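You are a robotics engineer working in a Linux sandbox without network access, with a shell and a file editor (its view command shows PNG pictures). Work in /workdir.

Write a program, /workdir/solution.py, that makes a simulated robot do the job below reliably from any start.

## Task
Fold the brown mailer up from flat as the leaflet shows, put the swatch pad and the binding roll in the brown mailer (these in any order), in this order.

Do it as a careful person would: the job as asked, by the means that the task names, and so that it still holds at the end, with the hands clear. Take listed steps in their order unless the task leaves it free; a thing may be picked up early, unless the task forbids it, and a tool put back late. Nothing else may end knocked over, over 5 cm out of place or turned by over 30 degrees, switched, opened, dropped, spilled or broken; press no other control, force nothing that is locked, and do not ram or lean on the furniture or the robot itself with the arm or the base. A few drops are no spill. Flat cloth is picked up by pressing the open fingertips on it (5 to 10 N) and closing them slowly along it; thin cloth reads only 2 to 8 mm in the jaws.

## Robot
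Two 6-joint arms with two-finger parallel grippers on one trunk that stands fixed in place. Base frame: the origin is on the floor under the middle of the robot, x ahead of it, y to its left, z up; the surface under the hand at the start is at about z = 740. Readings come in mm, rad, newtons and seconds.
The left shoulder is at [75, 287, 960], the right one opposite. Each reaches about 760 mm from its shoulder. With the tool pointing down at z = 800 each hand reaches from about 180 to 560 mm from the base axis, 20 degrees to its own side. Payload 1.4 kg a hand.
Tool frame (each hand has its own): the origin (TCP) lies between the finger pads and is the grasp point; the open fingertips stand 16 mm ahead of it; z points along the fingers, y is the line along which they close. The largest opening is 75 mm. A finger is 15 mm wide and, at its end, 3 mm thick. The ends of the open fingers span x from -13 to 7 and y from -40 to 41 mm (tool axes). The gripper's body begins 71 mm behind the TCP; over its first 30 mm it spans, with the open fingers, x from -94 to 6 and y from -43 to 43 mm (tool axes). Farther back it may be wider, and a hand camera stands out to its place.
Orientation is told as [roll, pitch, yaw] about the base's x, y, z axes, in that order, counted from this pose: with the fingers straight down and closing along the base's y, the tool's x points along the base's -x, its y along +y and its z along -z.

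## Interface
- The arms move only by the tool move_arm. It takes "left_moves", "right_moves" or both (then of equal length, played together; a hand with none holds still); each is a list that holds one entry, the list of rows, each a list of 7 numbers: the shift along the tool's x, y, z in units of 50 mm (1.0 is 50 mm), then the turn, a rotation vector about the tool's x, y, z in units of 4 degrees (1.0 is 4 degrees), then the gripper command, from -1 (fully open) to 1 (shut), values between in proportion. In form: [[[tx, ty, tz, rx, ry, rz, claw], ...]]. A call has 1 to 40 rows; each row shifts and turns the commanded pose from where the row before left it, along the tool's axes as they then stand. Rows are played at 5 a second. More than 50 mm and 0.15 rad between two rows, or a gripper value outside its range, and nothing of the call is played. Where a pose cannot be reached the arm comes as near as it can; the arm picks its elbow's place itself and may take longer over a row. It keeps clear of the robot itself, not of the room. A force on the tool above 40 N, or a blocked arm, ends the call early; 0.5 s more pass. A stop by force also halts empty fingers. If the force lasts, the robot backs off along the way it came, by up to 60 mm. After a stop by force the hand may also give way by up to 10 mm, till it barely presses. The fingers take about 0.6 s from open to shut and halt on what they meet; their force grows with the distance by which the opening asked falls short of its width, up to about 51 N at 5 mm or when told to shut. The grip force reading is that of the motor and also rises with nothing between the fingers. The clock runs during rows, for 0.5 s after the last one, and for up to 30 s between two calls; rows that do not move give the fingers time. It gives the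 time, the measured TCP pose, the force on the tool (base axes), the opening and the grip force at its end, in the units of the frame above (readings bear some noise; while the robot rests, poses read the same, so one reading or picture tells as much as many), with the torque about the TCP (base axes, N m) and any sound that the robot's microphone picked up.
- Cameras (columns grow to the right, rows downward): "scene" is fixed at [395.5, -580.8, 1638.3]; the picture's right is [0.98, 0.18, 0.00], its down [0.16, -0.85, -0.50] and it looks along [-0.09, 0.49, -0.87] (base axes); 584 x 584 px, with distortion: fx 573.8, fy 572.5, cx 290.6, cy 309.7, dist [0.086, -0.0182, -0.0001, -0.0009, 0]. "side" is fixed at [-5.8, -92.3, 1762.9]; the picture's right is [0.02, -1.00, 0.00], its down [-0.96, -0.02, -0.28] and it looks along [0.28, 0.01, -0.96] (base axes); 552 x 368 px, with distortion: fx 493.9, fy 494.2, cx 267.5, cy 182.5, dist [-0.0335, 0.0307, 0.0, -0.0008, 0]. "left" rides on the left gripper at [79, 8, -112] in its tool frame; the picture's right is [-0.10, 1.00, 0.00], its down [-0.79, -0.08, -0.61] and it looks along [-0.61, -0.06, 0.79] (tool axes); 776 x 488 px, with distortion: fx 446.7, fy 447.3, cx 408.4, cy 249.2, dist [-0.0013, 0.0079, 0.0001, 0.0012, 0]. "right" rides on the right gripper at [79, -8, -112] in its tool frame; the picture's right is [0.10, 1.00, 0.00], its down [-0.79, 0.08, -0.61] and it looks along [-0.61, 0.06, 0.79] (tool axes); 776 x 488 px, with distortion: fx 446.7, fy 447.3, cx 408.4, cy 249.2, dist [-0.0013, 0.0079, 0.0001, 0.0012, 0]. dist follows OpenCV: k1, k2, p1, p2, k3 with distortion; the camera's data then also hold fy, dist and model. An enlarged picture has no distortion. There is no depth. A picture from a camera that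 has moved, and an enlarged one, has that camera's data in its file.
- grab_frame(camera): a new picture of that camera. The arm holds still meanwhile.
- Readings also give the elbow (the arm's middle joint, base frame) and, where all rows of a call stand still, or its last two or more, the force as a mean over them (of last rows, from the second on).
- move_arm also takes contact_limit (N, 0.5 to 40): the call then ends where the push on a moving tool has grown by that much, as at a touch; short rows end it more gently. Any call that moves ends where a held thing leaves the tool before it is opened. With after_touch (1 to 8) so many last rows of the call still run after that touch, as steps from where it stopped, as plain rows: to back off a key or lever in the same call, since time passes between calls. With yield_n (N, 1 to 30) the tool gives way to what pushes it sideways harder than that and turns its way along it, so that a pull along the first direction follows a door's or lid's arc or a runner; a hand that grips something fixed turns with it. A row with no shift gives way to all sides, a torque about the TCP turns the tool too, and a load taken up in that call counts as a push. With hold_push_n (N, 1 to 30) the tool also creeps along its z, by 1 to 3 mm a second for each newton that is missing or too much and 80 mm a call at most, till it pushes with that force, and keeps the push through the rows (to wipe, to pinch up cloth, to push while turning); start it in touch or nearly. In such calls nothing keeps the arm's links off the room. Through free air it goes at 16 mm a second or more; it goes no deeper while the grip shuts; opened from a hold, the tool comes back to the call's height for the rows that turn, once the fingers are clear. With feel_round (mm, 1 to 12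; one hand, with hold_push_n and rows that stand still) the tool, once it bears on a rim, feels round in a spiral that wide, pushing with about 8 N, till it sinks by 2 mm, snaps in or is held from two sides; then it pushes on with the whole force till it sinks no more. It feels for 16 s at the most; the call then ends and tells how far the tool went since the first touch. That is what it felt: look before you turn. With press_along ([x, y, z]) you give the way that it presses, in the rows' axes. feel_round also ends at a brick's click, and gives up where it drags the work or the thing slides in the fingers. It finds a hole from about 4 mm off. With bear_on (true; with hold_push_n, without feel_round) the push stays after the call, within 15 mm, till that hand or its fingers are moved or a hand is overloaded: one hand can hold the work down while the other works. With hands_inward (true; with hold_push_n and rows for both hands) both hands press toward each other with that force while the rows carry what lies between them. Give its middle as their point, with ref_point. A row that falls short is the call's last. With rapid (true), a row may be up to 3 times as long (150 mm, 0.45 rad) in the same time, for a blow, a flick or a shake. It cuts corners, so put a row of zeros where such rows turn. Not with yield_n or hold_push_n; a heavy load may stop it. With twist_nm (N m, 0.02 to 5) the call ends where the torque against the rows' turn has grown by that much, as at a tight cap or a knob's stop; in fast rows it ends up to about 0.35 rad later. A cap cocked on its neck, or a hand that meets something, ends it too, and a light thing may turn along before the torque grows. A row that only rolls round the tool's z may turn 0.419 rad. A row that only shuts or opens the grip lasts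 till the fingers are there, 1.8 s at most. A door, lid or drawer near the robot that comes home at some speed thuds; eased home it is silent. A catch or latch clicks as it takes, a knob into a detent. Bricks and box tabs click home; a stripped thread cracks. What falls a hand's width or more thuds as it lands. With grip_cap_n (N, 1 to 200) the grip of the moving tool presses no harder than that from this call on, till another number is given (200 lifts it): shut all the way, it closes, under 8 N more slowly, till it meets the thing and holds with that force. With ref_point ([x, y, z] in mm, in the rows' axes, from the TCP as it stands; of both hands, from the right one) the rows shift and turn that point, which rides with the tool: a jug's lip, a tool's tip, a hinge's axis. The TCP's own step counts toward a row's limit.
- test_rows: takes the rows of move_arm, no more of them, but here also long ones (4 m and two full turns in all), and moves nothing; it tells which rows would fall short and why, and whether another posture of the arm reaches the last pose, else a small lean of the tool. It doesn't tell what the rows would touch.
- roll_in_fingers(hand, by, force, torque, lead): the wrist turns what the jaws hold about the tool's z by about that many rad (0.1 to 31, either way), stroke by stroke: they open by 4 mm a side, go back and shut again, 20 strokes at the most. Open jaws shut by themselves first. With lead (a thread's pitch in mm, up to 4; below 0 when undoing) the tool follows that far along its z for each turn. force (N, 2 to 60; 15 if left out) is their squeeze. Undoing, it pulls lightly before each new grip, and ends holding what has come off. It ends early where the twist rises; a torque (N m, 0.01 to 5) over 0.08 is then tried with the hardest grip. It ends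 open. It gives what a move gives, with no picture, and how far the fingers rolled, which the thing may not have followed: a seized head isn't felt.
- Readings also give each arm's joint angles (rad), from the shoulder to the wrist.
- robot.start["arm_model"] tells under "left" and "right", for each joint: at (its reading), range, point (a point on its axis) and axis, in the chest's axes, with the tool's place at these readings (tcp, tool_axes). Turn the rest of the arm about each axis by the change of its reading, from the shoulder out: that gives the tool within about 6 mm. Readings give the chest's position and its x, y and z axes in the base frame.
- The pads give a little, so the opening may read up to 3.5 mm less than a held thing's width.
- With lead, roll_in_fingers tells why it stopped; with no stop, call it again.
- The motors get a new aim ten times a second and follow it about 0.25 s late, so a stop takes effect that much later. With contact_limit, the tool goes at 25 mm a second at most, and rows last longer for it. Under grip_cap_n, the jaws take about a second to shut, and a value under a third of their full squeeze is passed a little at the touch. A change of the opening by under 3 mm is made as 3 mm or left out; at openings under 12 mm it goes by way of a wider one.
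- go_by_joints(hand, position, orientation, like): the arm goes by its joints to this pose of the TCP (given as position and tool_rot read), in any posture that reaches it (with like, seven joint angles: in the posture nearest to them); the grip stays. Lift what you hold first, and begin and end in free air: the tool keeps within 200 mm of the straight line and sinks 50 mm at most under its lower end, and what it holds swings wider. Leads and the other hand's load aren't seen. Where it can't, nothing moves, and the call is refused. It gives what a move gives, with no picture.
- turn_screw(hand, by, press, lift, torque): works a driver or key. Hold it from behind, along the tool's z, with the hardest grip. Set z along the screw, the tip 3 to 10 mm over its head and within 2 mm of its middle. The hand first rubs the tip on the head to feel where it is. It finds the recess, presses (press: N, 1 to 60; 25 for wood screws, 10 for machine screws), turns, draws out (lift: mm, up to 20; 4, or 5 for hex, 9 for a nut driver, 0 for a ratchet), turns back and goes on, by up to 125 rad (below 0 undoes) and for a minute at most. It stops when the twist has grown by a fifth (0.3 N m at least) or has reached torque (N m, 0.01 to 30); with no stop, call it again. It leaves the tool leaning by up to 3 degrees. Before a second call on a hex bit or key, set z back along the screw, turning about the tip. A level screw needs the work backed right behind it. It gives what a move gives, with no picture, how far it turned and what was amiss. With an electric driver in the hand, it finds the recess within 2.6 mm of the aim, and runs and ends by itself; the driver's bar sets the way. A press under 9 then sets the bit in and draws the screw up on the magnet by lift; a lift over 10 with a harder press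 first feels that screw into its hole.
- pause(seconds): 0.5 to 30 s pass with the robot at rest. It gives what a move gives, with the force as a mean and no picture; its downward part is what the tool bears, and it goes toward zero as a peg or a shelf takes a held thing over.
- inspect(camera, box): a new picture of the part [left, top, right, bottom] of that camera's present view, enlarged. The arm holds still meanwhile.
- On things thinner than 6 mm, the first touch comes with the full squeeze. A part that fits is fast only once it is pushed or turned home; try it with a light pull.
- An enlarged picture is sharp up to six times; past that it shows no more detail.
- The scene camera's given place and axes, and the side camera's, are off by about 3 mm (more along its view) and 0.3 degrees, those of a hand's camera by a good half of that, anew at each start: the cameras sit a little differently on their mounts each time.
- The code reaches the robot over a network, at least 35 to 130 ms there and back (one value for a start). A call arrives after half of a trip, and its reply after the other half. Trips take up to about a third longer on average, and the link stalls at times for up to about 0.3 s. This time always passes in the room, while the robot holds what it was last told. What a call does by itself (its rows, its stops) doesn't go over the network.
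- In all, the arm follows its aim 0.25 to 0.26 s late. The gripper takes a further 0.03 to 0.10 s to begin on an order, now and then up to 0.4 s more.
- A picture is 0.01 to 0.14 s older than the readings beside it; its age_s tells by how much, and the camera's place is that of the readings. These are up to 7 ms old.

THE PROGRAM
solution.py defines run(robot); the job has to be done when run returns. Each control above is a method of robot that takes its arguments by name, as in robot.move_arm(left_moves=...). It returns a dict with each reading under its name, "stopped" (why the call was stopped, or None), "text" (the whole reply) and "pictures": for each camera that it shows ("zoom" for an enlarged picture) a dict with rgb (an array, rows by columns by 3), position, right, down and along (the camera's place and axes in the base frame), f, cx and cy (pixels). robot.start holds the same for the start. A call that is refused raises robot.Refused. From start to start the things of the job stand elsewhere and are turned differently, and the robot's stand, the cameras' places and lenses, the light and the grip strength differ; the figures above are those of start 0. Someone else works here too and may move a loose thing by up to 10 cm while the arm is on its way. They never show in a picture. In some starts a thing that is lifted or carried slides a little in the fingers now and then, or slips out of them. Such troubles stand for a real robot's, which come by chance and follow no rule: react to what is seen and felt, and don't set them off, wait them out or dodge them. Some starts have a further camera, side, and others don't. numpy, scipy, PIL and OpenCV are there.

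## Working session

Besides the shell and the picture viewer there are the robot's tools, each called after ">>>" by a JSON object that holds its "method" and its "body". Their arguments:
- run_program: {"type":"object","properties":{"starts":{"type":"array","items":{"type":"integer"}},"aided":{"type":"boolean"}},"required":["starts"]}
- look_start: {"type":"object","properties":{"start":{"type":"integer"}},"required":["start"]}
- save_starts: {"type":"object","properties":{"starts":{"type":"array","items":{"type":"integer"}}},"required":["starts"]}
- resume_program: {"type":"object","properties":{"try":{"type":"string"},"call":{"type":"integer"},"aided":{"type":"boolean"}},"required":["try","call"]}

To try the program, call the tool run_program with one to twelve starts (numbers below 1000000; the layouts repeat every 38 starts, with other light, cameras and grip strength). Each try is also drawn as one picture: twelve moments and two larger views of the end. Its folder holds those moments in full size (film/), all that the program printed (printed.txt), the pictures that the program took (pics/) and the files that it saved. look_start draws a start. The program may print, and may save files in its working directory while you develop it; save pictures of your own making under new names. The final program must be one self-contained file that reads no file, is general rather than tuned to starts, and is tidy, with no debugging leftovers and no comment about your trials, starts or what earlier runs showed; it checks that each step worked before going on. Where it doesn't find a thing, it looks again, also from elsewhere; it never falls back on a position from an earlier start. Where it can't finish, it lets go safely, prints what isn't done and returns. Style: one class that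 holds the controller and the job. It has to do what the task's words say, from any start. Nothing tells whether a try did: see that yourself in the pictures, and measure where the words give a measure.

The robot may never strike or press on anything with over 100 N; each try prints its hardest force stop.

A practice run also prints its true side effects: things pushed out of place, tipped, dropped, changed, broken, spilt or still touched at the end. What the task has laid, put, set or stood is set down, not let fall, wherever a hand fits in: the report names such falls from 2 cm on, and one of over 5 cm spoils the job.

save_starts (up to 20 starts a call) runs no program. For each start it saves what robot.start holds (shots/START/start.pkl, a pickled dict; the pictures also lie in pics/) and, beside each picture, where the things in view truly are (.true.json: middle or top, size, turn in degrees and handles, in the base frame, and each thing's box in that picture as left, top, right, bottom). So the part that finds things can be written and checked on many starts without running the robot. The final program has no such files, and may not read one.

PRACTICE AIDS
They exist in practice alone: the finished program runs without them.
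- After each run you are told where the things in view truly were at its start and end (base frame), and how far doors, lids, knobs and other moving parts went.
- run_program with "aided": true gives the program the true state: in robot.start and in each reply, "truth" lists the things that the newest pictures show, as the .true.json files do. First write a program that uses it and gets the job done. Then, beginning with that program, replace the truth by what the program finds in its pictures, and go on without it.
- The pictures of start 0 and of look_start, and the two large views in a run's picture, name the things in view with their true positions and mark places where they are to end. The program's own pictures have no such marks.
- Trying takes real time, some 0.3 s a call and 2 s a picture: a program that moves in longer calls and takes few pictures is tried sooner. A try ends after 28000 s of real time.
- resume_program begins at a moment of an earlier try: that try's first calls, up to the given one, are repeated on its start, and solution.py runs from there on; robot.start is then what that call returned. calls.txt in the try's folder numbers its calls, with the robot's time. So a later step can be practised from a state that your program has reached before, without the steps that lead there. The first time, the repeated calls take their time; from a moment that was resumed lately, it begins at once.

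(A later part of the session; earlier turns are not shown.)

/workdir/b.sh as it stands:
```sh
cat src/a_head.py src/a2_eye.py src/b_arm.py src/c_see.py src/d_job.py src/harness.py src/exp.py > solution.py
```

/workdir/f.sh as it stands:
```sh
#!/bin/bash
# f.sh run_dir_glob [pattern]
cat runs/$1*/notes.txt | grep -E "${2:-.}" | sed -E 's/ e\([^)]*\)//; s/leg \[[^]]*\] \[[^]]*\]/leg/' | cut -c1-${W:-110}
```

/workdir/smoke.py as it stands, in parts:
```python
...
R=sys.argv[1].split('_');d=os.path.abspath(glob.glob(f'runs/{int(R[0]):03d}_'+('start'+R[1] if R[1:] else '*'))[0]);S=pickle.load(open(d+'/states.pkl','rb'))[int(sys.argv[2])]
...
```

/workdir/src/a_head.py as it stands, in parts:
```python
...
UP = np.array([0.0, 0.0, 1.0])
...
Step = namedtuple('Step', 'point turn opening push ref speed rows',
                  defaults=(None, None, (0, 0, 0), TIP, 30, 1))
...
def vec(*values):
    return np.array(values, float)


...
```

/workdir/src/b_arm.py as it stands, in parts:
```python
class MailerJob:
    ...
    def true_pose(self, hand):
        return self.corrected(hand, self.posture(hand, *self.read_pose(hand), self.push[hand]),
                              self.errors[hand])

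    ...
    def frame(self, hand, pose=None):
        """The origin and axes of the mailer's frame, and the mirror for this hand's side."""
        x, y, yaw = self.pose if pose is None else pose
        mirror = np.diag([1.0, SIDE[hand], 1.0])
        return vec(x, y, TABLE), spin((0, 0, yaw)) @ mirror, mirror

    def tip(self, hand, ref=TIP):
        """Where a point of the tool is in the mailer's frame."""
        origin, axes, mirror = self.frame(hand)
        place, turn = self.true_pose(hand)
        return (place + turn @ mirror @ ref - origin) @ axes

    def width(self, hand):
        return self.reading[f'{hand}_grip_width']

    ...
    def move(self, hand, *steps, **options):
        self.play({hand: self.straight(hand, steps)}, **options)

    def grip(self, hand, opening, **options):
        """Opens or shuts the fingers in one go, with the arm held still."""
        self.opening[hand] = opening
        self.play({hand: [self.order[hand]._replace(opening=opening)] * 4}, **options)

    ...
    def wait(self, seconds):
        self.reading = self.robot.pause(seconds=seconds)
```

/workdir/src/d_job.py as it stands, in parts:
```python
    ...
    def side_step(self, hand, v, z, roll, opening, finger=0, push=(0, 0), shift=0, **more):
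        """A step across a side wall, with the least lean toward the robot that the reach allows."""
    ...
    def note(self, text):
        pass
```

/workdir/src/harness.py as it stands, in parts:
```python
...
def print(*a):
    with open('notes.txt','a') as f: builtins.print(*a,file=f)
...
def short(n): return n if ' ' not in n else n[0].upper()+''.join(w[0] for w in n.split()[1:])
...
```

```bash
cd /workdir && W=130 ./f.sh 094_start22 'look|TROUBLE|RETRY|EXC|CLICK|stage|survey' | head -70
```

```text
== stage 0 at 0.0
survey [401.  203.6   9.5] gauge [-11.3  19.2   3. ] cpu 25
== stage 1 at 27.6
[52] look22 n24 a0.90 : l(-92,68,84) F(2,-1,-1) g75/0   
[72] look23 n216 a0.92 front:17/18: l(-74,224,150) F(2,1,1) g75/0 front=18  
[76] look24 n55 a0.98 : l(89,109,85) F(-2,0,0) g75/0   
[88] look25 n84 a0.95 back:5/6: l(63,113,92) F(0,0,-1) g74/0   
[88] RETRY back: l(63,113,92) F(0,0,-1) g74/0   
[90] look26 n54 a0.97 : l(87,112,86) F(-3,1,1) g74/0   
[108] look27 n59 a0.98 back:16/17: l(66,115,93) F(2,-1,-1) g75/0 Lbe=1 back=17  
== stage 2 at 111.4
[119] look28 n152 a0.90 : l(-71,222,150) F(2,0,-1) g75/0   
[139] look29 n0 a0.55 back:63/62: l(144,151,131) F(0,1,0) g75/0 Lw=2 back=62 lid=1  
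== stage 3 at 139.4
[182] look30 n118 a0.88 back:91/90: l(4,208,151) F(3,1,-1) g0/42 Lbe=-24 Rbe=-24 back=90 lid=0  
== stage 4 at 189.3
[195] look31 n70 a0.75 front:16/18: r(-73,223,150) F(2,0,0) g0/45   
[243] look32 n145 a0.95 front:86/87: r(-79,217,151) F(-1,1,0) g0/44 Lfe=-12 front=87 Rfe=-12  
== stage 5 at 242.9
[247] look33 n84 a0.89 Rbe:-24/-24: r(60,168,137) F(0,0,1) g0/45   
[280] look34 n70 a0.87 Rbe:88/89: r(-15,165,103) F(1,0,-1) g0/44 Rbe=89  
[284] look35 n145 a0.96 : r(-71,221,151) F(-3,0,-1) g0/44   
[323] look36 n138 a0.96 Rfe:94/91: r(-70,222,151) F(-1,1,-1) g0/45 Rfe=91  
== stage 6 at 323.2
[334] look37 n203 a0.92 : l(-72,222,151) F(-1,0,0) g50/0   
[337] look38 n83 a0.91 Lbe:-24/-24: l(72,165,128) F(0,0,1) g0/44   
[371] look39 n64 a0.96 Lbe:94/93: l(-12,165,110) F(0,0,-1) g0/45 Lbe=93  
[375] look40 n169 a0.95 : l(-73,220,151) F(-1,0,-1) g0/44   
[412] look41 n177 a0.95 Lfe:97/95: l(-70,221,152) F(2,0,0) g0/44 Lfe=95  
[430] look42 n176 a0.95 front:87/87: l(-70,220,151) F(-1,0,0) g0/45 front=87  
== stage 7 at 429.6
[432] look43 n60 a0.98 : l(-13,191,101) F(0,0,2) g75/0   
[444] look44 n53 a0.80 Li:2/1: l(-15,212,56) F(-2,-1,1) g75/0   
[444] TROUBLE the rim of the side has not come up: l(-15,212,56) F(-2,-1,1) g75/0   
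[449] look45 n212 a0.97 Lo:1/0: l(-72,219,151) F(2,1,0) g75/0   
[449] RETRY left outer: l(-72,219,151) F(2,1,0) g75/0   
[452] look46 n58 a0.99 : l(-14,188,101) F(-3,-1,1) g75/0   
[463] look47 n53 a0.78 Li:24/8: l(-14,209,55) F(-2,-3,1) g75/0 Li=8 Lt=15  
[482] look48 n24 a0.36 Lo:73/45: l(-15,205,119) F(-2,-2,0) g75/0 Li=8 Lt=15 Lo=45  
== stage 8 at 482.1
[526] look49 n162 a0.92 : l(-70,218,150) F(0,0,-1) g0/43 Li=67 Lo=52 Lbe=93  
[526] RETRY side: l(-70,218,150) F(0,0,-1) g0/43   
[537] TROUBLE a move ended early (stopped in row 3 (right hand): the force on the tool passed its limit at 40 N (the readings are 
[541] look50 n172 a0.92 : l(-85,222,149) F(3,1,0) g34/0 Li=67 Lt=38 Lo=52  
[541] RETRY side: l(-85,222,149) F(3,1,0) g34/0   
[578] look51 n164 a0.90 : l(-73,219,150) F(-1,0,0) g0/43 Li=67 Lt=40  
[578] RETRY side: l(-73,219,150) F(-1,0,0) g0/43   
[613] look52 n164 a0.88 : l(-70,220,150) F(-2,-1,0) g0/45 Li=69 Lt=40  
[613] RETRY side: l(-70,220,150) F(-2,-1,0) g0/45   
[640] TROUBLE a move ended early (stopped in row 1 (right hand): the force on the tool passed its limit at 40 N (the readings are 
[644] look53 n174 a0.92 : l(-71,216,152) F(-2,-1,-1) g26/0 Li=70 Lt=40 Lo=52  
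[644] RETRY side: l(-71,216,152) F(-2,-1,-1) g26/0   
EXC Trouble the tabs of the left side do not click home ['<lambda>:1182', 'close_side:1142']
```

```bash
cd /workdir && sed -n '/== stage 7/,/look45/p' runs/094_start3/notes.txt | cut -c1-130; echo; sed -n '/== stage 8/,/look50/p' runs/094_start22/notes.txt | cut -c1-130
```

```text
== stage 7 at 411.8
[414] look41 n46 a0.98 : l(-13,189,99) e(1,1,0) F(-1,0,0) g75/0   
[419] rim 1.0: l(-16,198,9) e(-1,9,-1) F(-1,10,12) g75/0   
[420] lift: l(-14,178,47) e(1,5,-3) F(0,7,1) g75/0 Lt=18 Li=20  
[426] look42 n53 a0.99 Li:12/7: l(-14,211,54) e(1,1,0) F(-2,-2,0) g75/0 Lt=6 Li=7  
[429] under: l(-15,187,29) e(0,-1,0) F(0,1,0) g75/0   
[436] up: l(-14,75,109) e(1,2,-4) F(2,1,1) g75/0 Lo=85 Lt=11 Li=11  
[445] look43 n38 a0.68 Lo:64/46: l(-14,206,117) e(1,0,-2) F(0,0,-1) g75/0 Lo=46 Lt=7 Li=8  
== stage 8 at 444.6
[450] 160,64: l(-16,164,60) e(-1,-1,-1) F(1,2,-1) g13/0   
[452] 128,82: l(-15,131,79) e(0,-2,-1) F(0,1,0) g13/0 Lo=74  
[453] 101,89: l(-14,103,87) e(1,-4,0) F(2,2,0) g13/0 Lo=90 Lt=12 Li=11  
[454] 86,85: l(-15,92,83) e(0,-1,-1) F(0,4,4) g13/0 Lfe=108 Lo=92 Lt=26 Li=19 Lbe=98  
[455] 76,77: l(-14,84,76) e(1,1,-1) F(-2,3,3) g13/0 Lt=48  
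[457] 76,77: l(-14,96,73) e(1,-6,-1) F(1,-2,3) g52/0 Lfe=90 Lo=90 Lt=55 Lbe=95  
[458] 72,71: l(-15,94,62) e(0,-2,0) F(-2,-1,4) g52/1 Lo=87 Lt=65 Lbe=93  
[460] 68,59: l(-16,85,52) e(-1,-4,0) F(0,1,5) g44/0 Lfe=94 Lo=91 Lt=59 Li=42 Lbe=98  
[461] 69,43: l(-15,87,40) e(0,-1,0) F(-1,0,4) g39/2 Lfe=97 Lt=50 Li=79 back=79 Lbe=94  
[462] 73,30: l(-15,89,32) e(0,-1,1) F(-1,2,10) g33/3 Lfe=90 Lt=47 Li=97 Lbe=92  
[465] brush: l(-14,95,27) e(1,-2,3) F(1,-1,1) g18/20 Lt=49 Li=116 back=81 Lbe=90  
[466] 85,23: l(-14,95,25) e(1,-2,0) F(0,-1,2) g24/1 Li=112  
[471] pinch: l(-15,99,22) e(-2,5,-3) F(2,2,2) g8/53 Lt=57 Li=123  
[472] slide26: l(-16,101,20) e(-1,2,-2) F(1,1,27) g8/28 Lt=59 Li=120 back=83  
[473] slide22: l(-17,102,19) e(-1,1,-2) F(1,0,27) g8/22   
[474] slide19: l(-18,102,17) e(0,0,-1) F(1,0,27) g8/22 Lt=61 Li=119  
[476] slide17: l(-17,102,16) e(0,0,-2) F(1,0,26) g9/18   
[477] slide15: l(-17,102,14) e(0,0,-1) F(1,0,26) g9/19   
[478] slide13: l(-16,101,10) e(1,-1,-5) F(2,-1,15) g9/11   
[487] press14: l(-13,94,65) e(2,-5,0) F(1,-1,18) g0/42 Lfe=98 Lo=54 Lt=37 Li=82 Lbe=98  
[488] press22: l(-15,89,64) e(-1,-5,-1) F(1,0,23) g0/41 Lfe=106 Lo=59 back=86 Lbe=106  
[491] look44 n146 a0.92 : l(-69,221,149) e(1,0,-1) F(3,0,1) g0/41 Lfe=90 Lo=52 Lt=34 Li=71 Lbe=94  
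[491] RETRY side: l(-69,221,149) e(1,0,-1) F(3,0,1) g0/41   
[498] 68,59: l(-17,92,49) e(-2,3,-3) F(0,1,2) g45/0 Lo=78 Lt=39 Li=80  
[499] 69,43: l(-17,90,39) e(-2,2,-1) F(-1,1,2) g36/1 Lo=85 Li=96 back=87 Lbe=90  
[501] 73,30: l(-16,91,31) e(-1,1,0) F(-2,1,2) g32/1 Lo=88 Lt=48 Li=101  
[502] 85,23: l(-16,97,25) e(-1,0,0) F(-1,-1,2) g23/0 Lo=89 Lt=51 Li=110  
[506] pinch: l(-19,100,21) e(-3,4,-4) F(2,1,2) g8/54 Lo=90 Lt=57 Li=123  
[507] slide26: l(-20,102,20) e(-1,1,-2) F(2,0,26) g8/28 Lt=59 Li=120  
[509] slide22: l(-21,102,18) e(-1,0,-2) F(0,1,27) g8/22   
[510] slide19: l(-21,103,16) e(0,1,-1) F(0,0,27) g8/22 Lt=61 Li=119  
[511] slide17: l(-21,103,14) e(1,0,-2) F(2,0,26) g9/19   
[512] slide15: l(-21,103,12) e(0,0,-2) F(1,0,26) g9/19   
[521] press14: l(-14,95,65) e(1,-4,0) F(2,-1,16) g0/42 Lfe=97 Lo=53 Lt=37 Li=83  
[522] press22: l(-17,94,64) e(-2,-1,-1) F(0,1,24) g0/41 Lt=36 Lbe=91  
[526] look45 n146 a0.92 : l(-70,220,149) e(0,0,-1) F(2,-1,0) g0/41 Lfe=90 Lo=52 Li=73  

== stage 8 at 482.1
[487] 160,64: l(-15,161,63) e(0,-4,2) F(1,0,0) g13/0 Lo=46  
[489] 128,82: l(-15,130,81) e(0,-3,2) F(2,1,0) g13/0 Lo=72  
[490] 101,89: l(-15,101,91) e(0,-6,4) F(1,2,-2) g13/0 Lt=18 Lo=90  
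[492] 86,85: l(-14,89,85) e(1,-3,1) F(1,1,1) g12/0 Li=18 Lt=34  
[493] 76,77: l(-14,82,78) e(1,0,1) F(-1,3,2) g12/0 Li=19 Lt=50  
[494] 76,77: l(-15,96,76) e(0,-5,2) F(1,-1,2) g52/0 Lt=53  
[495] 72,71: l(-15,92,64) e(0,-4,2) F(1,-1,4) g52/1 Lt=63  
[497] 68,59: l(-15,85,55) e(0,-4,3) F(-2,1,6) g45/1 Li=27 Lt=70 Lbe=100 back=81  
[498] 69,43: l(-15,88,42) e(0,0,1) F(-1,1,3) g36/1 Li=66 Lt=65 Lbe=94  
[499] 73,30: l(-15,90,33) e(0,0,2) F(-2,1,4) g33/2 Li=82  
[500] 85,23: l(-15,96,27) e(0,-1,3) F(-2,1,4) g24/2 Li=97 Lt=63 Lbe=92  
[505] pinch: l(-13,101,27) e(1,5,0) F(2,4,3) g8/58 Li=114 Lfe=90 Lt=66 Lbe=90 back=83  
[506] slide26: l(-12,103,26) e(1,2,-1) F(-1,0,26) g9/25   
[507] slide22: l(-13,104,25) e(0,0,-1) F(-1,1,27) g9/24   
[508] slide19: l(-12,103,24) e(1,-1,-1) F(1,0,22) g9/18   
[510] slide17: l(-12,102,22) e(0,0,-1) F(1,0,21) g9/19 Li=113 Lt=67  
[511] slide15: l(-11,102,21) e(1,0,-2) F(2,-1,19) g9/16   
[512] slide13: l(-11,102,17) e(0,-1,-4) F(2,0,14) g9/11 Li=110 Lt=70  
[522] press14: l(-12,90,67) e(2,-6,0) F(0,0,11) g0/44 Li=77 Lt=42 Lo=58 Lbe=102 back=85  
[523] press22: l(-10,88,67) e(2,-2,0) F(0,0,20) g0/44 Li=80 Lt=39  
[526] look49 n162 a0.92 : l(-70,218,150) e(0,-1,0) F(0,0,-1) g0/43 Li=67 Lo=52 Lbe=93  
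[526] RETRY side: l(-70,218,150) e(0,-1,0) F(0,0,-1) g0/43   
[533] 68,59: l(-14,91,50) e(1,2,-1) F(1,0,0) g45/0 Li=76 Lfe=92 Lt=44 Lo=78  
[534] 69,43: l(-15,89,39) e(0,2,-1) F(-1,1,1) g37/1 Li=87 Lt=49 Lo=85 Lbe=91 back=87  
[537] TROUBLE a move ended early (stopped in row 3 (right hand): the force on the tool passed its limit at 40 N (the readings are 
[541] look50 n172 a0.92 : l(-85,222,149) e(0,2,-1) F(3,1,0) g34/0 Li=67 Lt=38 Lo=52  
```

```bash
cd /workdir && ls runs | tail -14; sed -n '/== stage 8/,/== stage 9/p' runs/087_start25/notes.txt | cut -c1-130 | head -40
```

```text
085_start25
086_start25
087_start25
088_start22
088_start3
088_start4
088_start5
089_start5
090_start4
091_start4
092_start4
093_start4
094_start22
094_start3
```

```bash
cd /workdir && for r in 086_start25 087_start25 093_start4; do echo "#### $r"; cut -c1-130 runs/$r/notes.txt | tail -42; done
```

```text
#### 086_start25
[430] pinch8: l(-15,101,21) e(0,1,-1) F(0,1,0) g9/20 Li=111  
[432] slide: l(-15,102,19) e(0,1,-2) F(1,0,25) g9/21 Lt=80 Li=100  CLICKCLICK
[434] slide: l(-15,103,17) e(0,1,-2) F(0,0,26) g9/21 front=87 back=87  
[438] slack: l(-15,101,18) e(1,-1,1) F(0,1,0) g20/0   
[440] let go: l(-15,101,17) e(0,0,-1) F(1,0,-1) g26/0   
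[446] on: l(-17,99,64) e(-2,0,1) F(-1,0,13) g0/31   
[448] press14: l(-16,98,64) e(0,-1,0) F(0,1,19) g0/32 Lt=88 Li=93  
[449] press22: l(-17,98,63) e(-1,0,-1) F(1,0,24) g0/32 Lt=94 Li=87  
[451] look0: l(-16,130,130) e(-1,0,-1) F(2,-1,0) g0/32   
== stage 10 at 450.8
[455] unhold: r(-15,50,93) e(0,1,0) F(3,-2,-1) g50/0   
[459] look1: l(-23,46,90) e(-1,0,0) F(-1,1,0) g50/0   
[462] hold: l(12,32,9) e(1,-1,0) F(-3,3,24) g50/0  M[ 3.1 -0.9 -0. ] 
[464] look2: r(-15,189,100) e(0,1,0) F(-3,1,0) g75/0  M[ 3.  -0.9 -0.1] 
[468] rim 0.6: r(-17,191,10) e(-2,2,0) F(1,8,2) g75/1   
[470] lift: r(-18,178,49) e(-3,5,0) F(-3,9,2) g75/0 Ri=21 Rt=19  
[475] look3: r(-15,212,56) e(0,1,2) F(0,0,0) g75/0 Ri=7 Rt=6  
[478] under: r(-16,186,31) e(-1,-1,2) F(2,1,0) g75/0   
[479] 210,16: r(-15,183,39) e(0,2,-1) F(-2,0,-1) g75/0 Ri=10 Rt=9 Ro=4  
[480] 190,42: r(-15,165,65) e(0,4,-2) F(3,1,-1) g75/1 Ri=16 Rt=16 Ro=13  
[482] 166,62: r(-14,144,82) e(1,8,-4) F(-3,3,1) g75/1 Rt=17 Ro=28  
[484] 133,79: r(-14,108,102) e(1,4,-2) F(-2,2,-1) g75/1 Ri=13 Rt=13 Ro=60  
[485] 102,88: r(-15,76,113) e(0,3,0) F(-1,2,0) g75/0 Ro=83  
[494] look4: r(-16,206,118) e(-1,0,-1) F(1,-1,-2) g75/0 Ri=9 Rt=8  
== stage 11 at 494.0
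[496] behind: r(-14,210,54) e(1,1,3) F(0,1,2) g13/0 Ro=45  
[498] 160,64: r(-16,165,62) e(-1,0,1) F(1,0,0) g13/0 Ro=47  
[500] 128,82: r(-16,132,80) e(-1,-1,1) F(0,1,-1) g13/0 Ro=73  
[502] 101,89: r(-15,103,92) e(0,-4,4) F(3,1,-1) g13/0 Rt=10 Ro=90  
[503] 86,85: r(-16,91,87) e(-1,-1,3) F(-3,3,2) g13/0 Ri=20 Rt=23  
[504] 76,77: r(-15,82,79) e(0,0,2) F(-1,2,3) g13/0 Rt=42  
[506] 76,77: r(-15,92,75) e(0,-5,1) F(-1,1,3) g42/0 Rt=50  
[507] 72,71: r(-17,86,69) e(-2,-4,5) F(1,0,8) g39/0 Lt=92 Ri=18  
[509] 68,59: r(-18,84,66) e(-3,-3,14) F(-3,7,22) g41/0 Rt=52 Rbe=91  
[510] 69,43: r(-20,86,57) e(-5,-2,16) F(-4,5,30) g38/0 Rt=62  
[511] 73,30: r(-20,90,50) e(-5,0,19) F(-4,0,30) g35/0 Rt=76  
[512] 85,23: r(-20,96,48) e(-5,-1,24) F(-4,-1,38) g24/2 Ri=17 Rt=81  
== stage 12 at 512.5
[515] pinch: r(-17,99,59) e(2,3,11) F(-1,2,23) g5/52 front=88 Ri=18 Rt=98 Rbe=90  
EXC Trouble a move ended early (stopped in row 2 (right hand): the held thing left the tool; the commanded pose is now the measure
[517] end: l(18,28,16) e(10,-6,7) F(-1,1,4) g50/0 Rt=80 Ro=79  
[517] end: r(-14,99,65) e(0,0,0) F(0,1,2) g0/38   
#### 087_start25
resumed /workdir/runs/086_start25/states.pkl 11
== stage 11 at 495.3
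[498] behind: r(-15,210,54) e(0,0,2) F(0,0,2) g13/0 Lo=90 Lt=92 Lfe=90 Lbe=90 Li=87 front=88 Ri=9 back=88 Rfe=92 Rt=8 Ro=45 Rbe=90
[500] 160,64: r(-16,165,63) e(-1,0,2) F(3,0,0) g13/0 Ro=47  
[502] 128,82: r(-16,132,80) e(-1,-1,1) F(0,0,-2) g13/0 Ro=73  
[503] 101,89: r(-15,102,91) e(0,-4,4) F(-2,1,0) g13/0 Ri=10 Rt=10 Ro=90  
[504] 86,85: r(-15,91,87) e(0,-2,3) F(-2,3,2) g13/0 Ri=20 Rt=23  
[506] 76,77: r(-15,82,79) e(0,0,2) F(-1,2,3) g13/0 Rt=43  
[507] 76,77: r(-16,99,75) e(-1,-3,1) F(2,-1,2) g52/1 Rt=50  
[508] 72,71: r(-17,95,63) e(-2,-1,1) F(2,-1,2) g52/0 Rt=60  
[509] 68,59: r(-18,90,52) e(-3,1,1) F(-1,0,2) g45/1 Rt=79 Ro=88  
[511] 69,43: r(-17,88,42) e(-2,0,2) F(-1,0,3) g38/1 Ri=22 Rt=98  
[512] 73,30: r(-17,90,35) e(-2,0,4) F(0,-1,4) g32/1 Ri=41  
[514] 85,23: r(-15,96,29) e(0,-1,5) F(-1,-1,3) g23/2 Ri=57 Ro=90  
== stage 12 at 513.8
[516] pinch: r(-17,98,28) e(-1,3,-1) F(2,2,6) g8/52 Ri=109 Rfe=90 Rt=71  
[519] slack: r(-16,99,28) e(0,1,1) F(-1,-1,-1) g19/0   
[523] pinch8: r(-16,101,23) e(-1,1,2) F(0,0,1) g9/20   
[524] slide: r(-16,101,22) e(0,0,-2) F(1,-1,27) g9/21 Ri=99 Rt=81  CLICKCLICK
[526] slide: r(-16,100,20) e(0,0,-1) F(0,0,25) g9/20   
[529] slack: r(-16,101,22) e(0,0,1) F(1,-1,-1) g20/0 Ri=98  
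[532] let go: r(-16,101,23) e(0,0,1) F(0,0,-2) g26/0   
[538] on: r(-18,101,64) e(-3,2,1) F(0,0,5) g0/30   
[539] press14: r(-17,100,64) e(1,-1,0) F(2,-1,16) g0/30   
[540] press22: r(-18,100,63) e(-1,0,-1) F(1,0,22) g0/30 Ri=93 Rt=86  
[542] look0: r(-15,131,131) e(0,1,0) F(3,-1,0) g0/30   
== stage 13 at 542.2
#### 093_start4
[393] leg [-64.  67.  46.] [ 4. -1. -3.]: l(-68,68,45) e(-3,1,-1) F(-2,1,2) g0/20   
[399] front: l(-84,93,107) e(-1,1,2) F(0,-1,-1) g0/20 front=84  
[408] push: l(67,93,112) e(13,1,3) F(9,2,4) g0/20 Lw=8 lid=9  
[415] back: l(126,178,125) e(0,2,1) F(-3,-1,0) g0/19 back=92 Lw=2 lid=2  
[419] look0: l(-16,188,101) e(-1,0,2) F(2,0,0) g75/0   
[423] rim 2.8: l(-18,196,11) e(-3,8,0) F(3,11,0) g75/0   
[425] lift: l(-19,180,53) e(-4,8,2) F(0,8,2) g75/0 Li=26 Lt=18  
[430] look1: l(-15,211,56) e(0,0,2) F(-2,-2,1) g75/0 Li=11 Lt=5  
[432] under: l(-16,187,33) e(-1,-1,2) F(1,1,-1) g75/0 Li=13 Lt=7  
[434] 210,16: l(-15,182,41) e(0,2,1) F(1,2,0) g75/0 Lo=4  
[435] 190,42: l(-14,164,66) e(1,3,-1) F(0,2,-1) g75/0 Li=21 Lt=14 Lo=12  
[437] 166,62: l(-14,144,83) e(1,7,-3) F(2,3,0) g75/0 Lo=27  
[438] 133,79: l(-13,110,101) e(2,7,-2) F(1,3,1) g75/0 Li=16 Lt=11 Lo=58  
[440] 102,88: l(-12,92,102) e(3,19,-10) F(4,10,-3) g75/0 Li=-14 Lt=-6 Lo=80  
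[449] look2: l(-15,205,122) e(0,0,2) F(2,1,-2) g75/0 Li=-0 Lt=1 Lo=44  
== stage 8 at 448.6
[451] behind: l(-15,210,53) e(0,0,1) F(0,0,1) g13/0   
[453] 160,64: l(-15,163,65) e(0,-2,4) F(2,1,-1) g13/0 Lo=55  
[455] 128,82: l(-15,140,78) e(0,7,-2) F(-1,6,-1) g12/0 Lo=72  
[456] 101,89: l(-15,105,89) e(0,-1,2) F(-1,2,-2) g13/0 Li=6 Lt=7 Lo=91 Lbe=93 back=81 Lw=6 M[ 2.5 -2.9 -0.3] 
[458] 86,85: l(-15,91,86) e(0,-1,2) F(-2,3,2) g13/0 Li=16 Lfe=107 Lt=22 Lbe=100 M[ 2.5 -2.9 -0.2] 
[459] 76,77: l(-14,82,80) e(1,0,2) F(-2,2,2) g13/0 Lt=44 M[ 2.5 -2.9 -0.2] 
[460] 76,77: l(-15,98,76) e(0,-4,2) F(-1,0,2) g52/0 Li=14 Lfe=96 Lt=52 Lbe=93 M[ 2.5 -2.9 -0.2] 
[461] 72,71: l(-15,93,65) e(0,-2,3) F(-1,0,4) g52/2 Lt=58 M[ 2.5 -2.8 -0.2] 
[462] 68,59: l(-15,88,56) e(0,-1,4) F(0,0,4) g45/1 Li=17 Lt=78 back=82 M[ 2.4 -2.9 -0.2] 
[464] 69,43: l(-14,86,43) e(1,-2,3) F(-1,0,4) g38/1 Li=37 Lt=85 Lbe=95 back=84 M[ 2.5 -2.9 -0.2] 
[466] 73,30: l(-13,88,35) e(2,-2,4) F(0,0,3) g33/0 Li=49 Lfe=92 Lt=91 Lbe=92 M[ 2.6 -2.9 -0.3] 
[467] 85,23: l(-13,95,28) e(2,-2,4) F(-1,-1,3) g23/1 Li=62 Lfe=90 Lt=97 Lo=89 Lbe=90 front=86 back=86 M[ 2.7 -2.9 -0.3] 
== stage 9 at 466.7
[469] pinch: l(-12,97,29) e(1,2,1) F(2,0,5) g9/30 Li=110 Lt=70 lid=-0 M[ 2.7 -3.  -0.2] 
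[470] slide26: l(-8,99,31) e(4,2,1) F(-1,0,26) g9/30  M[ 2.7 -3.  -0.2] 
[472] slide22: l(-7,99,31) e(1,0,1) F(-3,-1,27) g9/30 Li=109 Lt=72 M[ 2.7 -3.  -0.3] 
[473] slide19: l(-7,99,32) e(0,0,0) F(-3,-1,26) g9/30  M[ 2.6 -2.9 -0.2] 
[474] slide17: l(-7,99,32) e(0,0,0) F(-2,0,27) g9/30 Li=107 Lt=73 M[ 2.6 -3.  -0.2] 
[476] slide15: l(-6,98,32) e(0,0,0) F(-1,1,25) g9/30  M[ 2.6 -3.  -0.2] 
[477] slide13: l(-6,98,32) e(0,0,0) F(0,0,25) g9/31 Li=105 Lt=75 M[ 2.6 -3.  -0.2] 
[481] let go: l(-13,100,27) e(-6,2,-5) F(0,-1,0) g26/0  M[ 3.3 -2.2 -0.5] 
[485] on: l(-16,100,66) e(-1,1,3) F(0,0,2) g0/39 Li=102 Lt=77 M[ 3.3 -2.  -0.5] 
[487] press14: l(-13,99,68) e(3,-1,2) F(-1,0,12) g0/39 Li=98 Lt=81 front=88 back=88 M[ 3.3 -2.1 -0.4] CLICKCLICK
[488] press22: l(-11,99,69) e(3,0,1) F(0,-1,22) g0/40 Li=91 Lt=88 M[ 3.3 -2.  -0.4] 
[490] look3: l(-16,130,133) e(-1,0,1) F(1,1,-1) g0/40  M[ 3.3 -2.1 -0.4] 
== stage 10 at 489.7
```

```bash
cd /workdir && cat > src/exp.py <<'EOF'
LAST=8
def setup(j):
    def fine(t,h='left'):
        a=j.robot.angles;j.hand=h;_,ax,m=j.frame(h);R=ax.T@j.true_pose(h)[1]@m
        f=lambda a:','.join(f'{x:.0f}' for x in a)
        print(f"{t}: ({f(j.tip(h))}) roll{np.degrees(np.arcsin(-R[1,2])):.0f} F({f(vec(*j.reading[h+'_wrist_force'])@ax)}) g{j.width(h):.1f}/{j.reading[h+'_finger_force']:.0f} "+' '.join(f'{short(k)[-2:]}={a[k]:.1f}' for k in (h+' outer',h+' top',h+' inner',h+' front ear',h+' back ear','front','back')),'CLICK'*j.reading['text'].count('click'))
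    j.note=fine
    def pinch(hand):
        s=j;roll=next(rolls)
        s.move(hand, s.side_step(hand, 97, 20, roll, 24, speed=5, rows=3));s.note('tilt')
        s.move(hand, Step(s.tip(hand), push=-8 * UP, rows=2))
        s.grip(hand, 0, grip_cap_n=200);s.wait(1);s.note('pinch')
        for cap in (26,20,17,15,13,11):
            if s.clicks>=2 or s.tip(hand)[2]<8: break
            s.move(hand, Step(s.tip(hand), push=-28 * UP, rows=3), grip_cap_n=cap);s.note(f'slide{cap}')
        s.move(hand, Step(s.tip(hand), push=-10*UP, rows=3));s.note('ease')
        s.grip(hand, 26, grip_cap_n=200);s.note('open')
        s.move(hand, s.side_step(hand, 100, 78, 0, 26));s.note('out')
    rolls=iter([-8,-14,-4,-8,-8]);j.pinch_side=pinch
EOF
sh b.sh && python3 smoke.py 94_3 8
```

```text
EXC Trouble the tabs of the left side do not click home ['<lambda>:1182', 'close_side:1142']
end: (-69,220,148) roll7 F(0,0,0) g9.0/10 Lo=46.5 Lt=7.4 Li=8.0 fe=89.8 be=93.4 nt=84.0 ck=77.1 
end: (-69,220,148) roll7 F(0,0,0) g9.0/10 Lo=46.5 Lt=7.4 Li=8.0 fe=89.8 be=93.4 nt=84.0 ck=77.1 

resume 094_start3 [['209', '444.6'], ['210', '444.6']]
```

```bash
cd /workdir && grep -n "back=" runs/094_start3/notes.txt | cut -c1-120 | tail -22; echo; grep -n "back=" runs/094_start22/notes.txt | cut -c1-120 | tail -20 | head -12
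```

```text
23:[125] look27 n0 a0.82 back:63/61: l(144,151,129) e(0,0,-1) F(-1,0,-1) g75/0 back=61 Lw=2 lid=1  
25:[138] over136: l(29,62,40) e(-1,2,-1) F(6,0,5) g0/42 back=139 Lbe=-8 Rbe=-8  
26:[139] over142: l(26,62,37) e(1,2,-1) F(6,0,10) g0/41 back=143 Lbe=-18 Rbe=-18  
27:[140] over146: l(25,61,34) e(2,1,0) F(4,1,12) g0/41 back=146 Lbe=-26 Rbe=-26 lid=-3  
28:[141] over149: l(23,61,32) e(2,1,1) F(9,1,16) g0/41 back=148 Lbe=-33 Rbe=-33 lid=-7  
30:[168] look28 n81 a0.82 back:91/90: l(6,210,148) e(1,0,-2) F(2,1,0) g0/41 back=90 Lbe=-23 Rbe=-23 lid=1  
50:[238] leg [ 90. 145.  38.] [-3.  1.  0.]: r(86,143,39) e(-4,-2,1) F(-3,0,0) g0/42 back=88 Rbe=-4  
52:[241] leg [ 44. 140.  30.] [-0. -2. -0.]: r(43,138,32) e(-1,-2,2) F(4,1,-2) g0/41 back=89 Rbe=38  
55:[244] leg [24. 93. 25.] [ 2. -1.  0.]: r(28,93,28) e(3,1,3) F(0,0,1) g0/41 back=86 Rbe=106  
56:[245] leg [31. 76. 25.] [ 2. -0.  0.]: r(35,78,29) e(3,2,4) F(-3,1,1) g0/42 back=82 Rbe=129  
57:[246] leg [39. 68. 25.] [ 3. -1. -1.]: r(42,70,28) e(3,2,3) F(0,1,2) g0/41 back=80 Rbe=143  
82:[328] leg [ 73. 149.  34.] [-2. -0.  1.]: l(69,146,33) e(-4,-3,-1) F(2,0,-1) g0/42 back=84 Lbe=17  
83:[330] leg [ 50. 141.  32.] [-1.  0.  1.]: l(50,140,32) e(0,-1,0) F(2,0,-1) g0/41 back=91 Lbe=32  
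86:[333] leg [29. 93. 31.] [-1.  2.  3.]: l(33,94,33) e(5,1,2) F(0,2,1) g0/41 back=85 Lbe=108  
87:[334] leg [36. 76. 30.] [-1.  2.  3.]: l(40,78,31) e(4,2,1) F(0,0,-3) g0/42 back=81 Lbe=134  
88:[335] leg [43. 68. 28.] [-2.  3.  3.]: l(46,72,29) e(3,4,1) F(-1,2,-3) g0/42 back=79 Lbe=147  
90:[337] leg [48. 64. 27.] [-3.  2.  3.]: l(50,65,27) e(2,1,0) F(-1,1,-1) g0/42 back=77  
128:[461] 69,43: l(-15,87,40) e(0,-1,0) F(-1,0,4) g39/2 Lfe=97 Lt=50 Li=79 back=79 Lbe=94  
130:[465] brush: l(-14,95,27) e(1,-2,3) F(1,-1,1) g18/20 Lt=49 Li=116 back=81 Lbe=90  
133:[472] slide26: l(-16,101,20) e(-1,2,-2) F(1,1,27) g8/28 Lt=59 Li=120 back=83  
140:[488] press22: l(-15,89,64) e(-1,-5,-1) F(1,0,23) g0/41 Lfe=106 Lo=59 back=86 Lbe=106  
144:[499] 69,43: l(-17,90,39) e(-2,2,-1) F(-1,1,2) g36/1 Lo=85 Li=96 back=87 Lbe=90  

32:[152] over136: l(33,60,41) e(2,0,1) F(6,0,5) g0/43 Lbe=-6 Rbe=-6 back=138  
33:[154] over142: l(30,60,37) e(4,0,1) F(7,0,9) g0/43 Lbe=-17 Rbe=-17 back=143  
34:[155] over146: l(28,60,35) e(4,0,2) F(7,-1,13) g0/43 Lbe=-26 Rbe=-26 back=146 lid=-3  
35:[156] over149: l(26,60,33) e(3,0,3) F(7,0,15) g0/42 Lbe=-31 Rbe=-31 back=148 lid=-6  
37:[182] look30 n118 a0.88 back:91/90: l(4,208,151) e(-1,-1,1) F(3,1,-1) g0/42 Lbe=-24 Rbe=-24 back=90 lid=0  
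39:[194] hold: l(23,40,12) e(2,0,1) F(0,-2,23) g50/0 back=88  
62:[259] leg [25. 93. 26.] [ 4. -5. -3.]: r(27,92,30) e(2,-1,4) F(1,1,0) g0/44 Rbe=106 back=86  
63:[260] leg [32. 76. 25.] [ 6. -5. -4.]: r(35,76,31) e(3,0,5) F(-1,1,-2) g0/45 Rbe=129 back=82  
89:[345] leg [ 73. 149.  34.] [-2. -0.  0.]: l(70,146,35) e(-2,-2,1) F(2,1,-2) g0/45 Lbe=17 back=85  
90:[346] leg [ 50. 141.  32.] [-1. -1. -0.]: l(50,140,33) e(0,-1,1) F(3,2,-1) g0/44 Lbe=33 back=92  
93:[350] leg [29. 93. 31.] [ 2. -2. -1.]: l(30,93,33) e(1,0,1) F(1,2,-1) g0/44 Lbe=108 back=87  
94:[351] leg [36. 76. 30.] [ 3. -2. -2.]: l(36,78,31) e(0,2,1) F(0,1,-3) g0/44 Lbe=131 back=84  
```

>>> {"method": "resume_program", "body": {"try": "094_start3", "call": 210, "aided": true}}

```text
start 3: the program ran to its end; ended at 570 s after 91 calls; force stops 0; side effects: mailer is still touched; picture: runs/095_start3/film.png
truly, at the start (base frame, mm): brown mailer middle [420.0, 154.0, 741.0], turned -78.0 degrees; swatch pad middle [478.0, -136.0, 752.0], turned 47.0 degrees; brown mailer inside top [423.0, 155.0, 743.0], turned -78.0 degrees; binding roll middle [319.0, -153.0, 756.0], turned -172.0 degrees; brown mailer front wall middle [329.0, 134.0, 741.0], turned to 0.0 degrees (shut 90.0, open 0.0); brown mailer left front ear middle [303.0, 260.0, 741.0], turned to -0.0 degrees (shut 90.0, open 0.0); brown mailer left outer wall middle [392.0, 283.0, 741.0], turned to 0.0 degrees (shut 90.0, open 0.0); brown mailer left wall top middle [385.0, 315.0, 741.0], turned to 0.0 degrees (shut 90.0, open 0.0); brown mailer left inner wall middle [378.0, 346.0, 741.0], turned to 0.0 degrees (shut 90.0, open 0.0); brown mailer back wall middle [511.0, 174.0, 741.0], turned to -0.0 degrees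 (shut 90.0, open 0.0); brown mailer left back ear middle [482.0, 299.0, 741.0], turned to 0.0 degrees (shut 90.0, open 0.0); brown mailer right front ear middle [357.0, 9.0, 741.0], turned to -0.0 degrees (shut 90.0, open 0.0); tray middle [439.0, -335.0, 767.0], turned -90.0 degrees; brown mailer right outer wall middle [447.0, 24.0, 741.0], turned to 0.0 degrees (shut 90.0, open 0.0); brown mailer right wall top middle [454.0, -7.0, 741.0], turned to 0.0 degrees (shut 90.0, open 0.0); brown mailer right back ear middle [536.0, 48.0, 741.0], turned to 0.0 degrees (shut 90.0, open 0.0)
truly, at the end (base frame, mm): brown mailer middle [429.0, 155.0, 741.0], turned -75.0 degrees; swatch pad middle [478.0, -136.0, 752.0], turned 47.0 degrees; brown mailer inside top [433.0, 156.0, 743.0], turned -75.0 degrees; binding roll middle [319.0, -153.0, 756.0], turned -172.0 degrees; brown mailer right back ear middle [490.0, 68.0, 770.0], turned to 89.7 degrees (shut 90.0, open 0.0); brown mailer back wall middle [492.0, 172.0, 771.0], turned to 88.0 degrees (shut 90.0, open 0.0); brown mailer right front ear middle [420.0, 48.0, 770.0], turned to 87.3 degrees (shut 90.0, open 0.0); brown mailer front wall middle [366.0, 138.0, 770.0], turned to 87.9 degrees (shut 90.0, open 0.0); brown mailer right outer wall middle [463.0, 27.0, 742.0], turned to 0.2 degrees (shut 90.0, open 0.0); brown mailer right wall top middle [471.0, -4.0, 742.0], turned to -0.0 degrees (shut 90.0, open 0.0); brown mailer lid middle [496.0, 173.0, 862.0], turned to -0.7 degrees (shut 90.0, open 0.0); brown mailer left inner wall middle [404.0, 248.0, 771.0], turned to 90.7 degrees (shut 90.0, open 0.0); brown mailer right lid wing middle [525.0, 63.0, 864.0], turned to -0.0 degrees (shut 90.0, open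 0.0); brown mailer left back ear middle [439.0, 261.0, 770.0], turned to 89.5 degrees (shut 90.0, open 0.0); brown mailer left outer wall middle [402.0, 255.0, 771.0], turned to 89.5 degrees (shut 90.0, open 0.0); brown mailer left wall top middle [403.0, 252.0, 800.0], turned to 88.6 degrees (shut 90.0, open 0.0)
truly, parts that move: brown mailer front wall turns from 90 (shut) to 0 (open) degrees: 0 at the start, 0 to 140.5 on the way, 87.9 at the end; brown mailer left front ear turns from 90 (shut) to 0 (open) degrees: -0 at the start, -11.9 to 150.4 on the way, 89.5 at the end; brown mailer left outer wall turns from 90 (shut) to 0 (open) degrees: 0 at the start, 0 to 91.9 on the way, 89.5 at the end; brown mailer left wall top turns from 90 (shut) to 0 (open) degrees: 0 at the start, 0 to 89.8 on the way, 88.6 at the end; brown mailer left inner wall turns from 90 (shut) to 0 (open) degrees: 0 at the start, 0 to 122.5 on the way, 90.7 at the end; brown mailer back wall turns from 90 (shut) to 0 (open) degrees: -0 at the start, -0 to 150.6 on the way, 88 at the end; brown mailer left back ear turns from 90 (shut) to 0 (open) degrees: 0 at the start, -44.1 to 156.1 on the way, 89.5 at the end; brown mailer right front ear turns from 90 (shut) to 0 (open) degrees: -0 at the start, -11.9 to 147.1 on the way, 87.3 at the end
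```

```bash
cd /workdir && cut -c1-130 runs/095_start3/notes.txt | grep -v -E '^(160|128|101|86,|76,)' | sed 's/: (/(/'
```

```text
resumed /workdir/runs/094_start3/states.pkl 8
== stage 8 at 445.7
72,71(-15,93,62) roll24 F(0,-1,4) g52.1/1 Lo=88.9 Lt=63.5 Li=18.7 fe=89.9 be=95.8 nt=83.7 ck=77.6 
68,59(-15,85,53) roll22 F(0,1,6) g44.0/0 Lo=91.6 Lt=58.4 Li=41.0 fe=103.4 be=100.7 nt=83.4 ck=78.7 
69,43(-16,87,39) roll12 F(-2,2,4) g35.8/1 Lo=90.6 Lt=49.3 Li=83.4 fe=92.5 be=93.8 nt=83.3 ck=79.1 
73,30(-16,89,32) roll0 F(-2,2,6) g32.9/3 Lo=89.7 Lt=48.5 Li=96.6 fe=89.9 be=91.3 nt=83.3 ck=79.5 
brush(-16,95,29) roll1 F(-1,-1,1) g24.9/3 Lo=89.2 Lt=47.7 Li=108.6 fe=89.6 be=89.4 nt=83.3 ck=80.8 
brush(-15,95,28) roll0 F(1,0,0) g24.8/1 Lo=89.3 Lt=49.2 Li=108.6 fe=89.5 be=89.4 nt=83.3 ck=81.3 
85,23(-15,96,26) roll0 F(0,-0,4) g22.3/2 Lo=89.4 Lt=50.6 Li=110.9 fe=89.5 be=89.5 nt=83.3 ck=81.6 
tilt(-14,99,23) roll-8 F(-1,3,2) g23.0/2 Lo=90.4 Lt=52.1 Li=115.4 fe=90.1 be=90.6 nt=83.3 ck=82.2 
pinch(-15,102,21) roll-8 F(0,10,4) g12.2/51 Lo=90.5 Lt=57.1 Li=122.3 fe=90.0 be=90.0 nt=83.3 ck=82.7 
slide26(-16,105,20) roll-8 F(1,5,26) g11.9/26 Lo=90.5 Lt=59.0 Li=120.5 fe=90.0 be=90.0 nt=83.3 ck=82.8 
slide20(-16,105,19) roll-7 F(3,3,27) g11.8/20 Lo=90.4 Lt=60.4 Li=119.2 fe=90.0 be=90.0 nt=83.4 ck=82.8 
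slide17(-17,105,17) roll-7 F(2,5,28) g11.6/20 Lo=90.4 Lt=61.1 Li=118.5 fe=90.0 be=90.0 nt=83.4 ck=82.9 
slide15(-17,104,15) roll-7 F(2,5,24) g12.2/16 Lo=90.4 Lt=61.8 Li=117.8 fe=90.0 be=90.0 nt=83.4 ck=83.0 
slide13(-16,103,10) roll-7 F(4,5,15) g12.9/13 Lo=90.4 Lt=62.2 Li=117.4 fe=90.0 be=90.0 nt=83.4 ck=83.1 
slide11(-18,104,8) roll-8 F(1,5,27) g13.0/13 Lo=90.4 Lt=62.2 Li=117.4 fe=90.0 be=90.0 nt=83.4 ck=83.1 
ease(-17,103,8) roll-7 F(2,2,14) g12.7/12 Lo=90.4 Lt=61.9 Li=117.7 fe=90.0 be=90.0 nt=83.4 ck=83.1 
open(-17,109,9) roll-9 F(0,2,16) g25.3/0 Lo=90.4 Lt=61.7 Li=117.9 fe=89.9 be=89.9 nt=83.4 ck=83.1 
out(-15,102,78) roll-1 F(0,-0,-2) g25.8/0 Lo=56.5 Lt=34.0 Li=73.0 fe=88.9 be=88.8 nt=83.3 ck=83.1 
press14(-13,96,65) roll1 F(0,-0,16) g0.0/37 Lo=53.6 Lt=36.9 Li=82.4 fe=95.9 be=96.3 nt=83.8 ck=83.7 
press22(-13,90,64) roll2 F(2,-0,20) g0.0/36 Lo=59.4 Lt=36.8 Li=82.6 fe=105.6 be=106.1 nt=85.5 ck=85.5 
look0 n137 a0.93 (-69,221,151) roll7 F(1,1,-0) g0.0/37 Lo=51.9 Lt=33.8 Li=71.1 fe=89.9 be=93.5 nt=84.1 ck=85.5 
RETRY side(-69,221,151) roll7 F(1,1,-0) g0.0/37 Lo=51.9 Lt=33.8 Li=71.1 fe=89.9 be=93.5 nt=84.1 ck=85.5 
68,59(-17,93,50) roll21 F(-1,1,1) g44.9/0 Lo=77.1 Lt=38.8 Li=79.7 fe=90.8 be=93.4 nt=84.2 ck=85.5 
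69,43(-17,92,39) roll11 F(-1,1,1) g37.7/0 Lo=84.9 Lt=42.0 Li=94.9 fe=88.8 be=89.9 nt=84.7 ck=87.2 
73,30(-17,92,31) roll-0 F(-1,1,2) g32.2/0 Lo=87.4 Lt=47.5 Li=102.2 fe=89.2 be=89.2 nt=84.8 ck=85.7 
85,23(-15,97,25) roll-0 F(1,-1,1) g24.6/1 Lo=88.9 Lt=50.8 Li=110.5 fe=89.4 be=89.4 nt=84.2 ck=85.7 
tilt(-15,103,22) roll-15 F(-0,4,0) g23.2/2 Lo=90.4 Lt=54.6 Li=119.4 fe=90.2 be=90.3 nt=84.1 ck=85.6 
pinch(-16,105,21) roll-14 F(1,9,6) g16.4/49 Lo=90.5 Lt=57.3 Li=122.1 fe=90.0 be=90.0 nt=84.2 ck=85.7 
slide26(-16,108,19) roll-14 F(1,6,27) g16.7/28 Lo=90.5 Lt=58.8 Li=120.7 fe=90.0 be=90.0 nt=84.2 ck=85.7 
slide20(-17,108,18) roll-13 F(2,3,29) g16.2/19 Lo=90.5 Lt=59.8 Li=119.7 fe=90.0 be=90.0 nt=84.2 ck=85.7 
slide17(-18,109,17) roll-13 F(2,4,29) g16.1/19 Lo=90.4 Lt=60.4 Li=119.1 fe=90.0 be=90.0 nt=84.2 ck=85.8 
slide15(-19,109,16) roll-13 F(2,4,28) g16.1/18 Lo=90.4 Lt=60.9 Li=118.7 fe=90.0 be=90.0 nt=84.2 ck=85.8 
slide13(-18,108,14) roll-13 F(2,4,25) g16.9/15 Lo=90.4 Lt=61.2 Li=118.4 fe=90.0 be=90.0 nt=84.2 ck=85.8 
slide11(-17,108,10) roll-13 F(4,4,23) g18.2/11 Lo=90.4 Lt=62.1 Li=117.6 fe=90.0 be=90.0 nt=84.2 ck=85.8 
ease(-17,106,10) roll-13 F(3,1,13) g18.2/10 Lo=90.4 Lt=61.9 Li=117.7 fe=90.0 be=90.0 nt=84.2 ck=85.8 
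open(-18,110,11) roll-14 F(-1,1,13) g25.8/0 Lo=90.4 Lt=61.3 Li=118.3 fe=90.0 be=90.0 nt=84.2 ck=85.8 
out(-16,102,78) roll-1 F(-0,1,-1) g26.2/0 Lo=54.6 Lt=34.0 Li=73.7 fe=88.9 be=89.4 nt=84.1 ck=85.8 
press14(-13,97,65) roll1 F(-1,-0,15) g0.0/39 Lo=53.8 Lt=36.9 Li=83.2 fe=96.0 be=89.8 nt=84.9 ck=85.8 
press22(-15,95,64) roll1 F(1,1,23) g0.0/38 Lo=54.4 Lt=36.9 Li=83.4 fe=97.1 be=90.8 nt=85.3 ck=86.0 
look1 n135 a0.93 (-68,221,150) roll7 F(-2,0,-2) g0.0/38 Lo=51.9 Lt=34.0 Li=72.4 fe=89.9 be=90.3 nt=84.1 ck=86.0 
RETRY side(-68,221,150) roll7 F(-2,0,-2) g0.0/38 Lo=51.9 Lt=34.0 Li=72.4 fe=89.9 be=90.3 nt=84.1 ck=86.0 
68,59(-16,93,50) roll21 F(-3,1,2) g45.4/0 Lo=76.9 Lt=38.4 Li=80.1 fe=90.8 be=90.3 nt=84.2 ck=86.0 
brush(-16,90,40) roll12 F(-1,1,0) g38.5/0 Lo=83.9 Lt=36.9 Li=96.9 fe=88.7 be=89.2 nt=85.0 ck=86.5 
69,43(-16,89,39) roll11 F(1,2,1) g38.4/0 Lo=84.1 Lt=37.9 Li=96.7 fe=88.7 be=89.2 nt=85.0 ck=86.5 
73,30(-16,92,31) roll-0 F(-0,1,3) g34.4/1 Lo=86.9 Lt=46.4 Li=100.7 fe=89.1 be=89.2 nt=84.8 ck=86.5 
85,23(-15,97,25) roll0 F(0,-1,1) g23.7/0 Lo=88.9 Lt=50.7 Li=110.1 fe=89.4 be=89.9 nt=84.1 ck=86.5 
tilt(-15,97,22) roll-4 F(-1,1,2) g23.7/0 Lo=89.3 Lt=51.5 Li=113.1 fe=89.5 be=89.6 nt=84.1 ck=86.3 
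pinch(-17,100,19) roll-5 F(-2,10,3) g9.5/54 Lo=90.5 Lt=57.0 Li=122.4 fe=90.0 be=90.0 nt=84.1 ck=86.3 
slide26(-18,102,18) roll-4 F(3,4,25) g9.5/27 Lo=90.5 Lt=59.0 Li=120.5 fe=90.0 be=90.0 nt=84.1 ck=86.4 
slide20(-19,102,17) roll-4 F(2,4,27) g9.5/21 Lo=90.4 Lt=60.3 Li=119.2 fe=90.0 be=90.0 nt=84.2 ck=86.4 
slide17(-19,102,14) roll-4 F(3,2,24) g9.8/17 Lo=90.4 Lt=61.0 Li=118.6 fe=90.0 be=90.0 nt=84.2 ck=86.4 
slide15(-19,102,12) roll-4 F(1,3,25) g9.8/17 Lo=90.4 Lt=61.4 Li=118.2 fe=90.0 be=90.0 nt=84.2 ck=86.4 
slide13(-19,102,8) roll-4 F(3,0,21) g9.9/12 Lo=90.4 Lt=75.4 Li=104.8 fe=90.0 be=90.0 nt=84.2 ck=86.4 
slide11(-20,102,6) roll-4 F(1,4,26) g9.9/12 Lo=90.4 Lt=75.4 Li=104.8 fe=90.0 be=90.0 nt=84.2 ck=86.4 
ease(-18,101,7) roll-4 F(-1,4,18) g9.9/13 Lo=90.4 Lt=75.2 Li=105.0 fe=90.1 be=90.0 nt=84.2 ck=86.4 
open(-19,108,8) roll-6 F(-0,3,19) g25.5/0 Lo=89.8 Lt=74.3 Li=105.9 fe=89.6 be=89.6 nt=84.1 ck=86.4 
out(-17,100,77) roll-1 F(-0,-1,-0) g26.0/0 Lo=89.8 Lt=70.7 Li=108.2 fe=89.6 be=89.6 nt=84.1 ck=86.4 
press14(-15,98,65) roll0 F(-0,-0,19) g0.0/42 Lo=90.4 Lt=81.8 Li=98.6 fe=90.0 be=90.0 nt=87.4 ck=87.8 CLICKCLICK
press22(-17,98,64) roll-0 F(0,-0,23) g0.0/42 Lo=90.4 Lt=89.8 Li=90.7 fe=90.0 be=90.0 nt=87.5 ck=87.8 
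look2 n144 a0.94 (-69,220,150) roll7 F(-0,-0,-1) g0.0/42 Lo=89.5 Lt=88.6 Li=90.7 fe=89.5 be=89.5 nt=87.9 ck=88.0 
== stage 9 at 569.8
```

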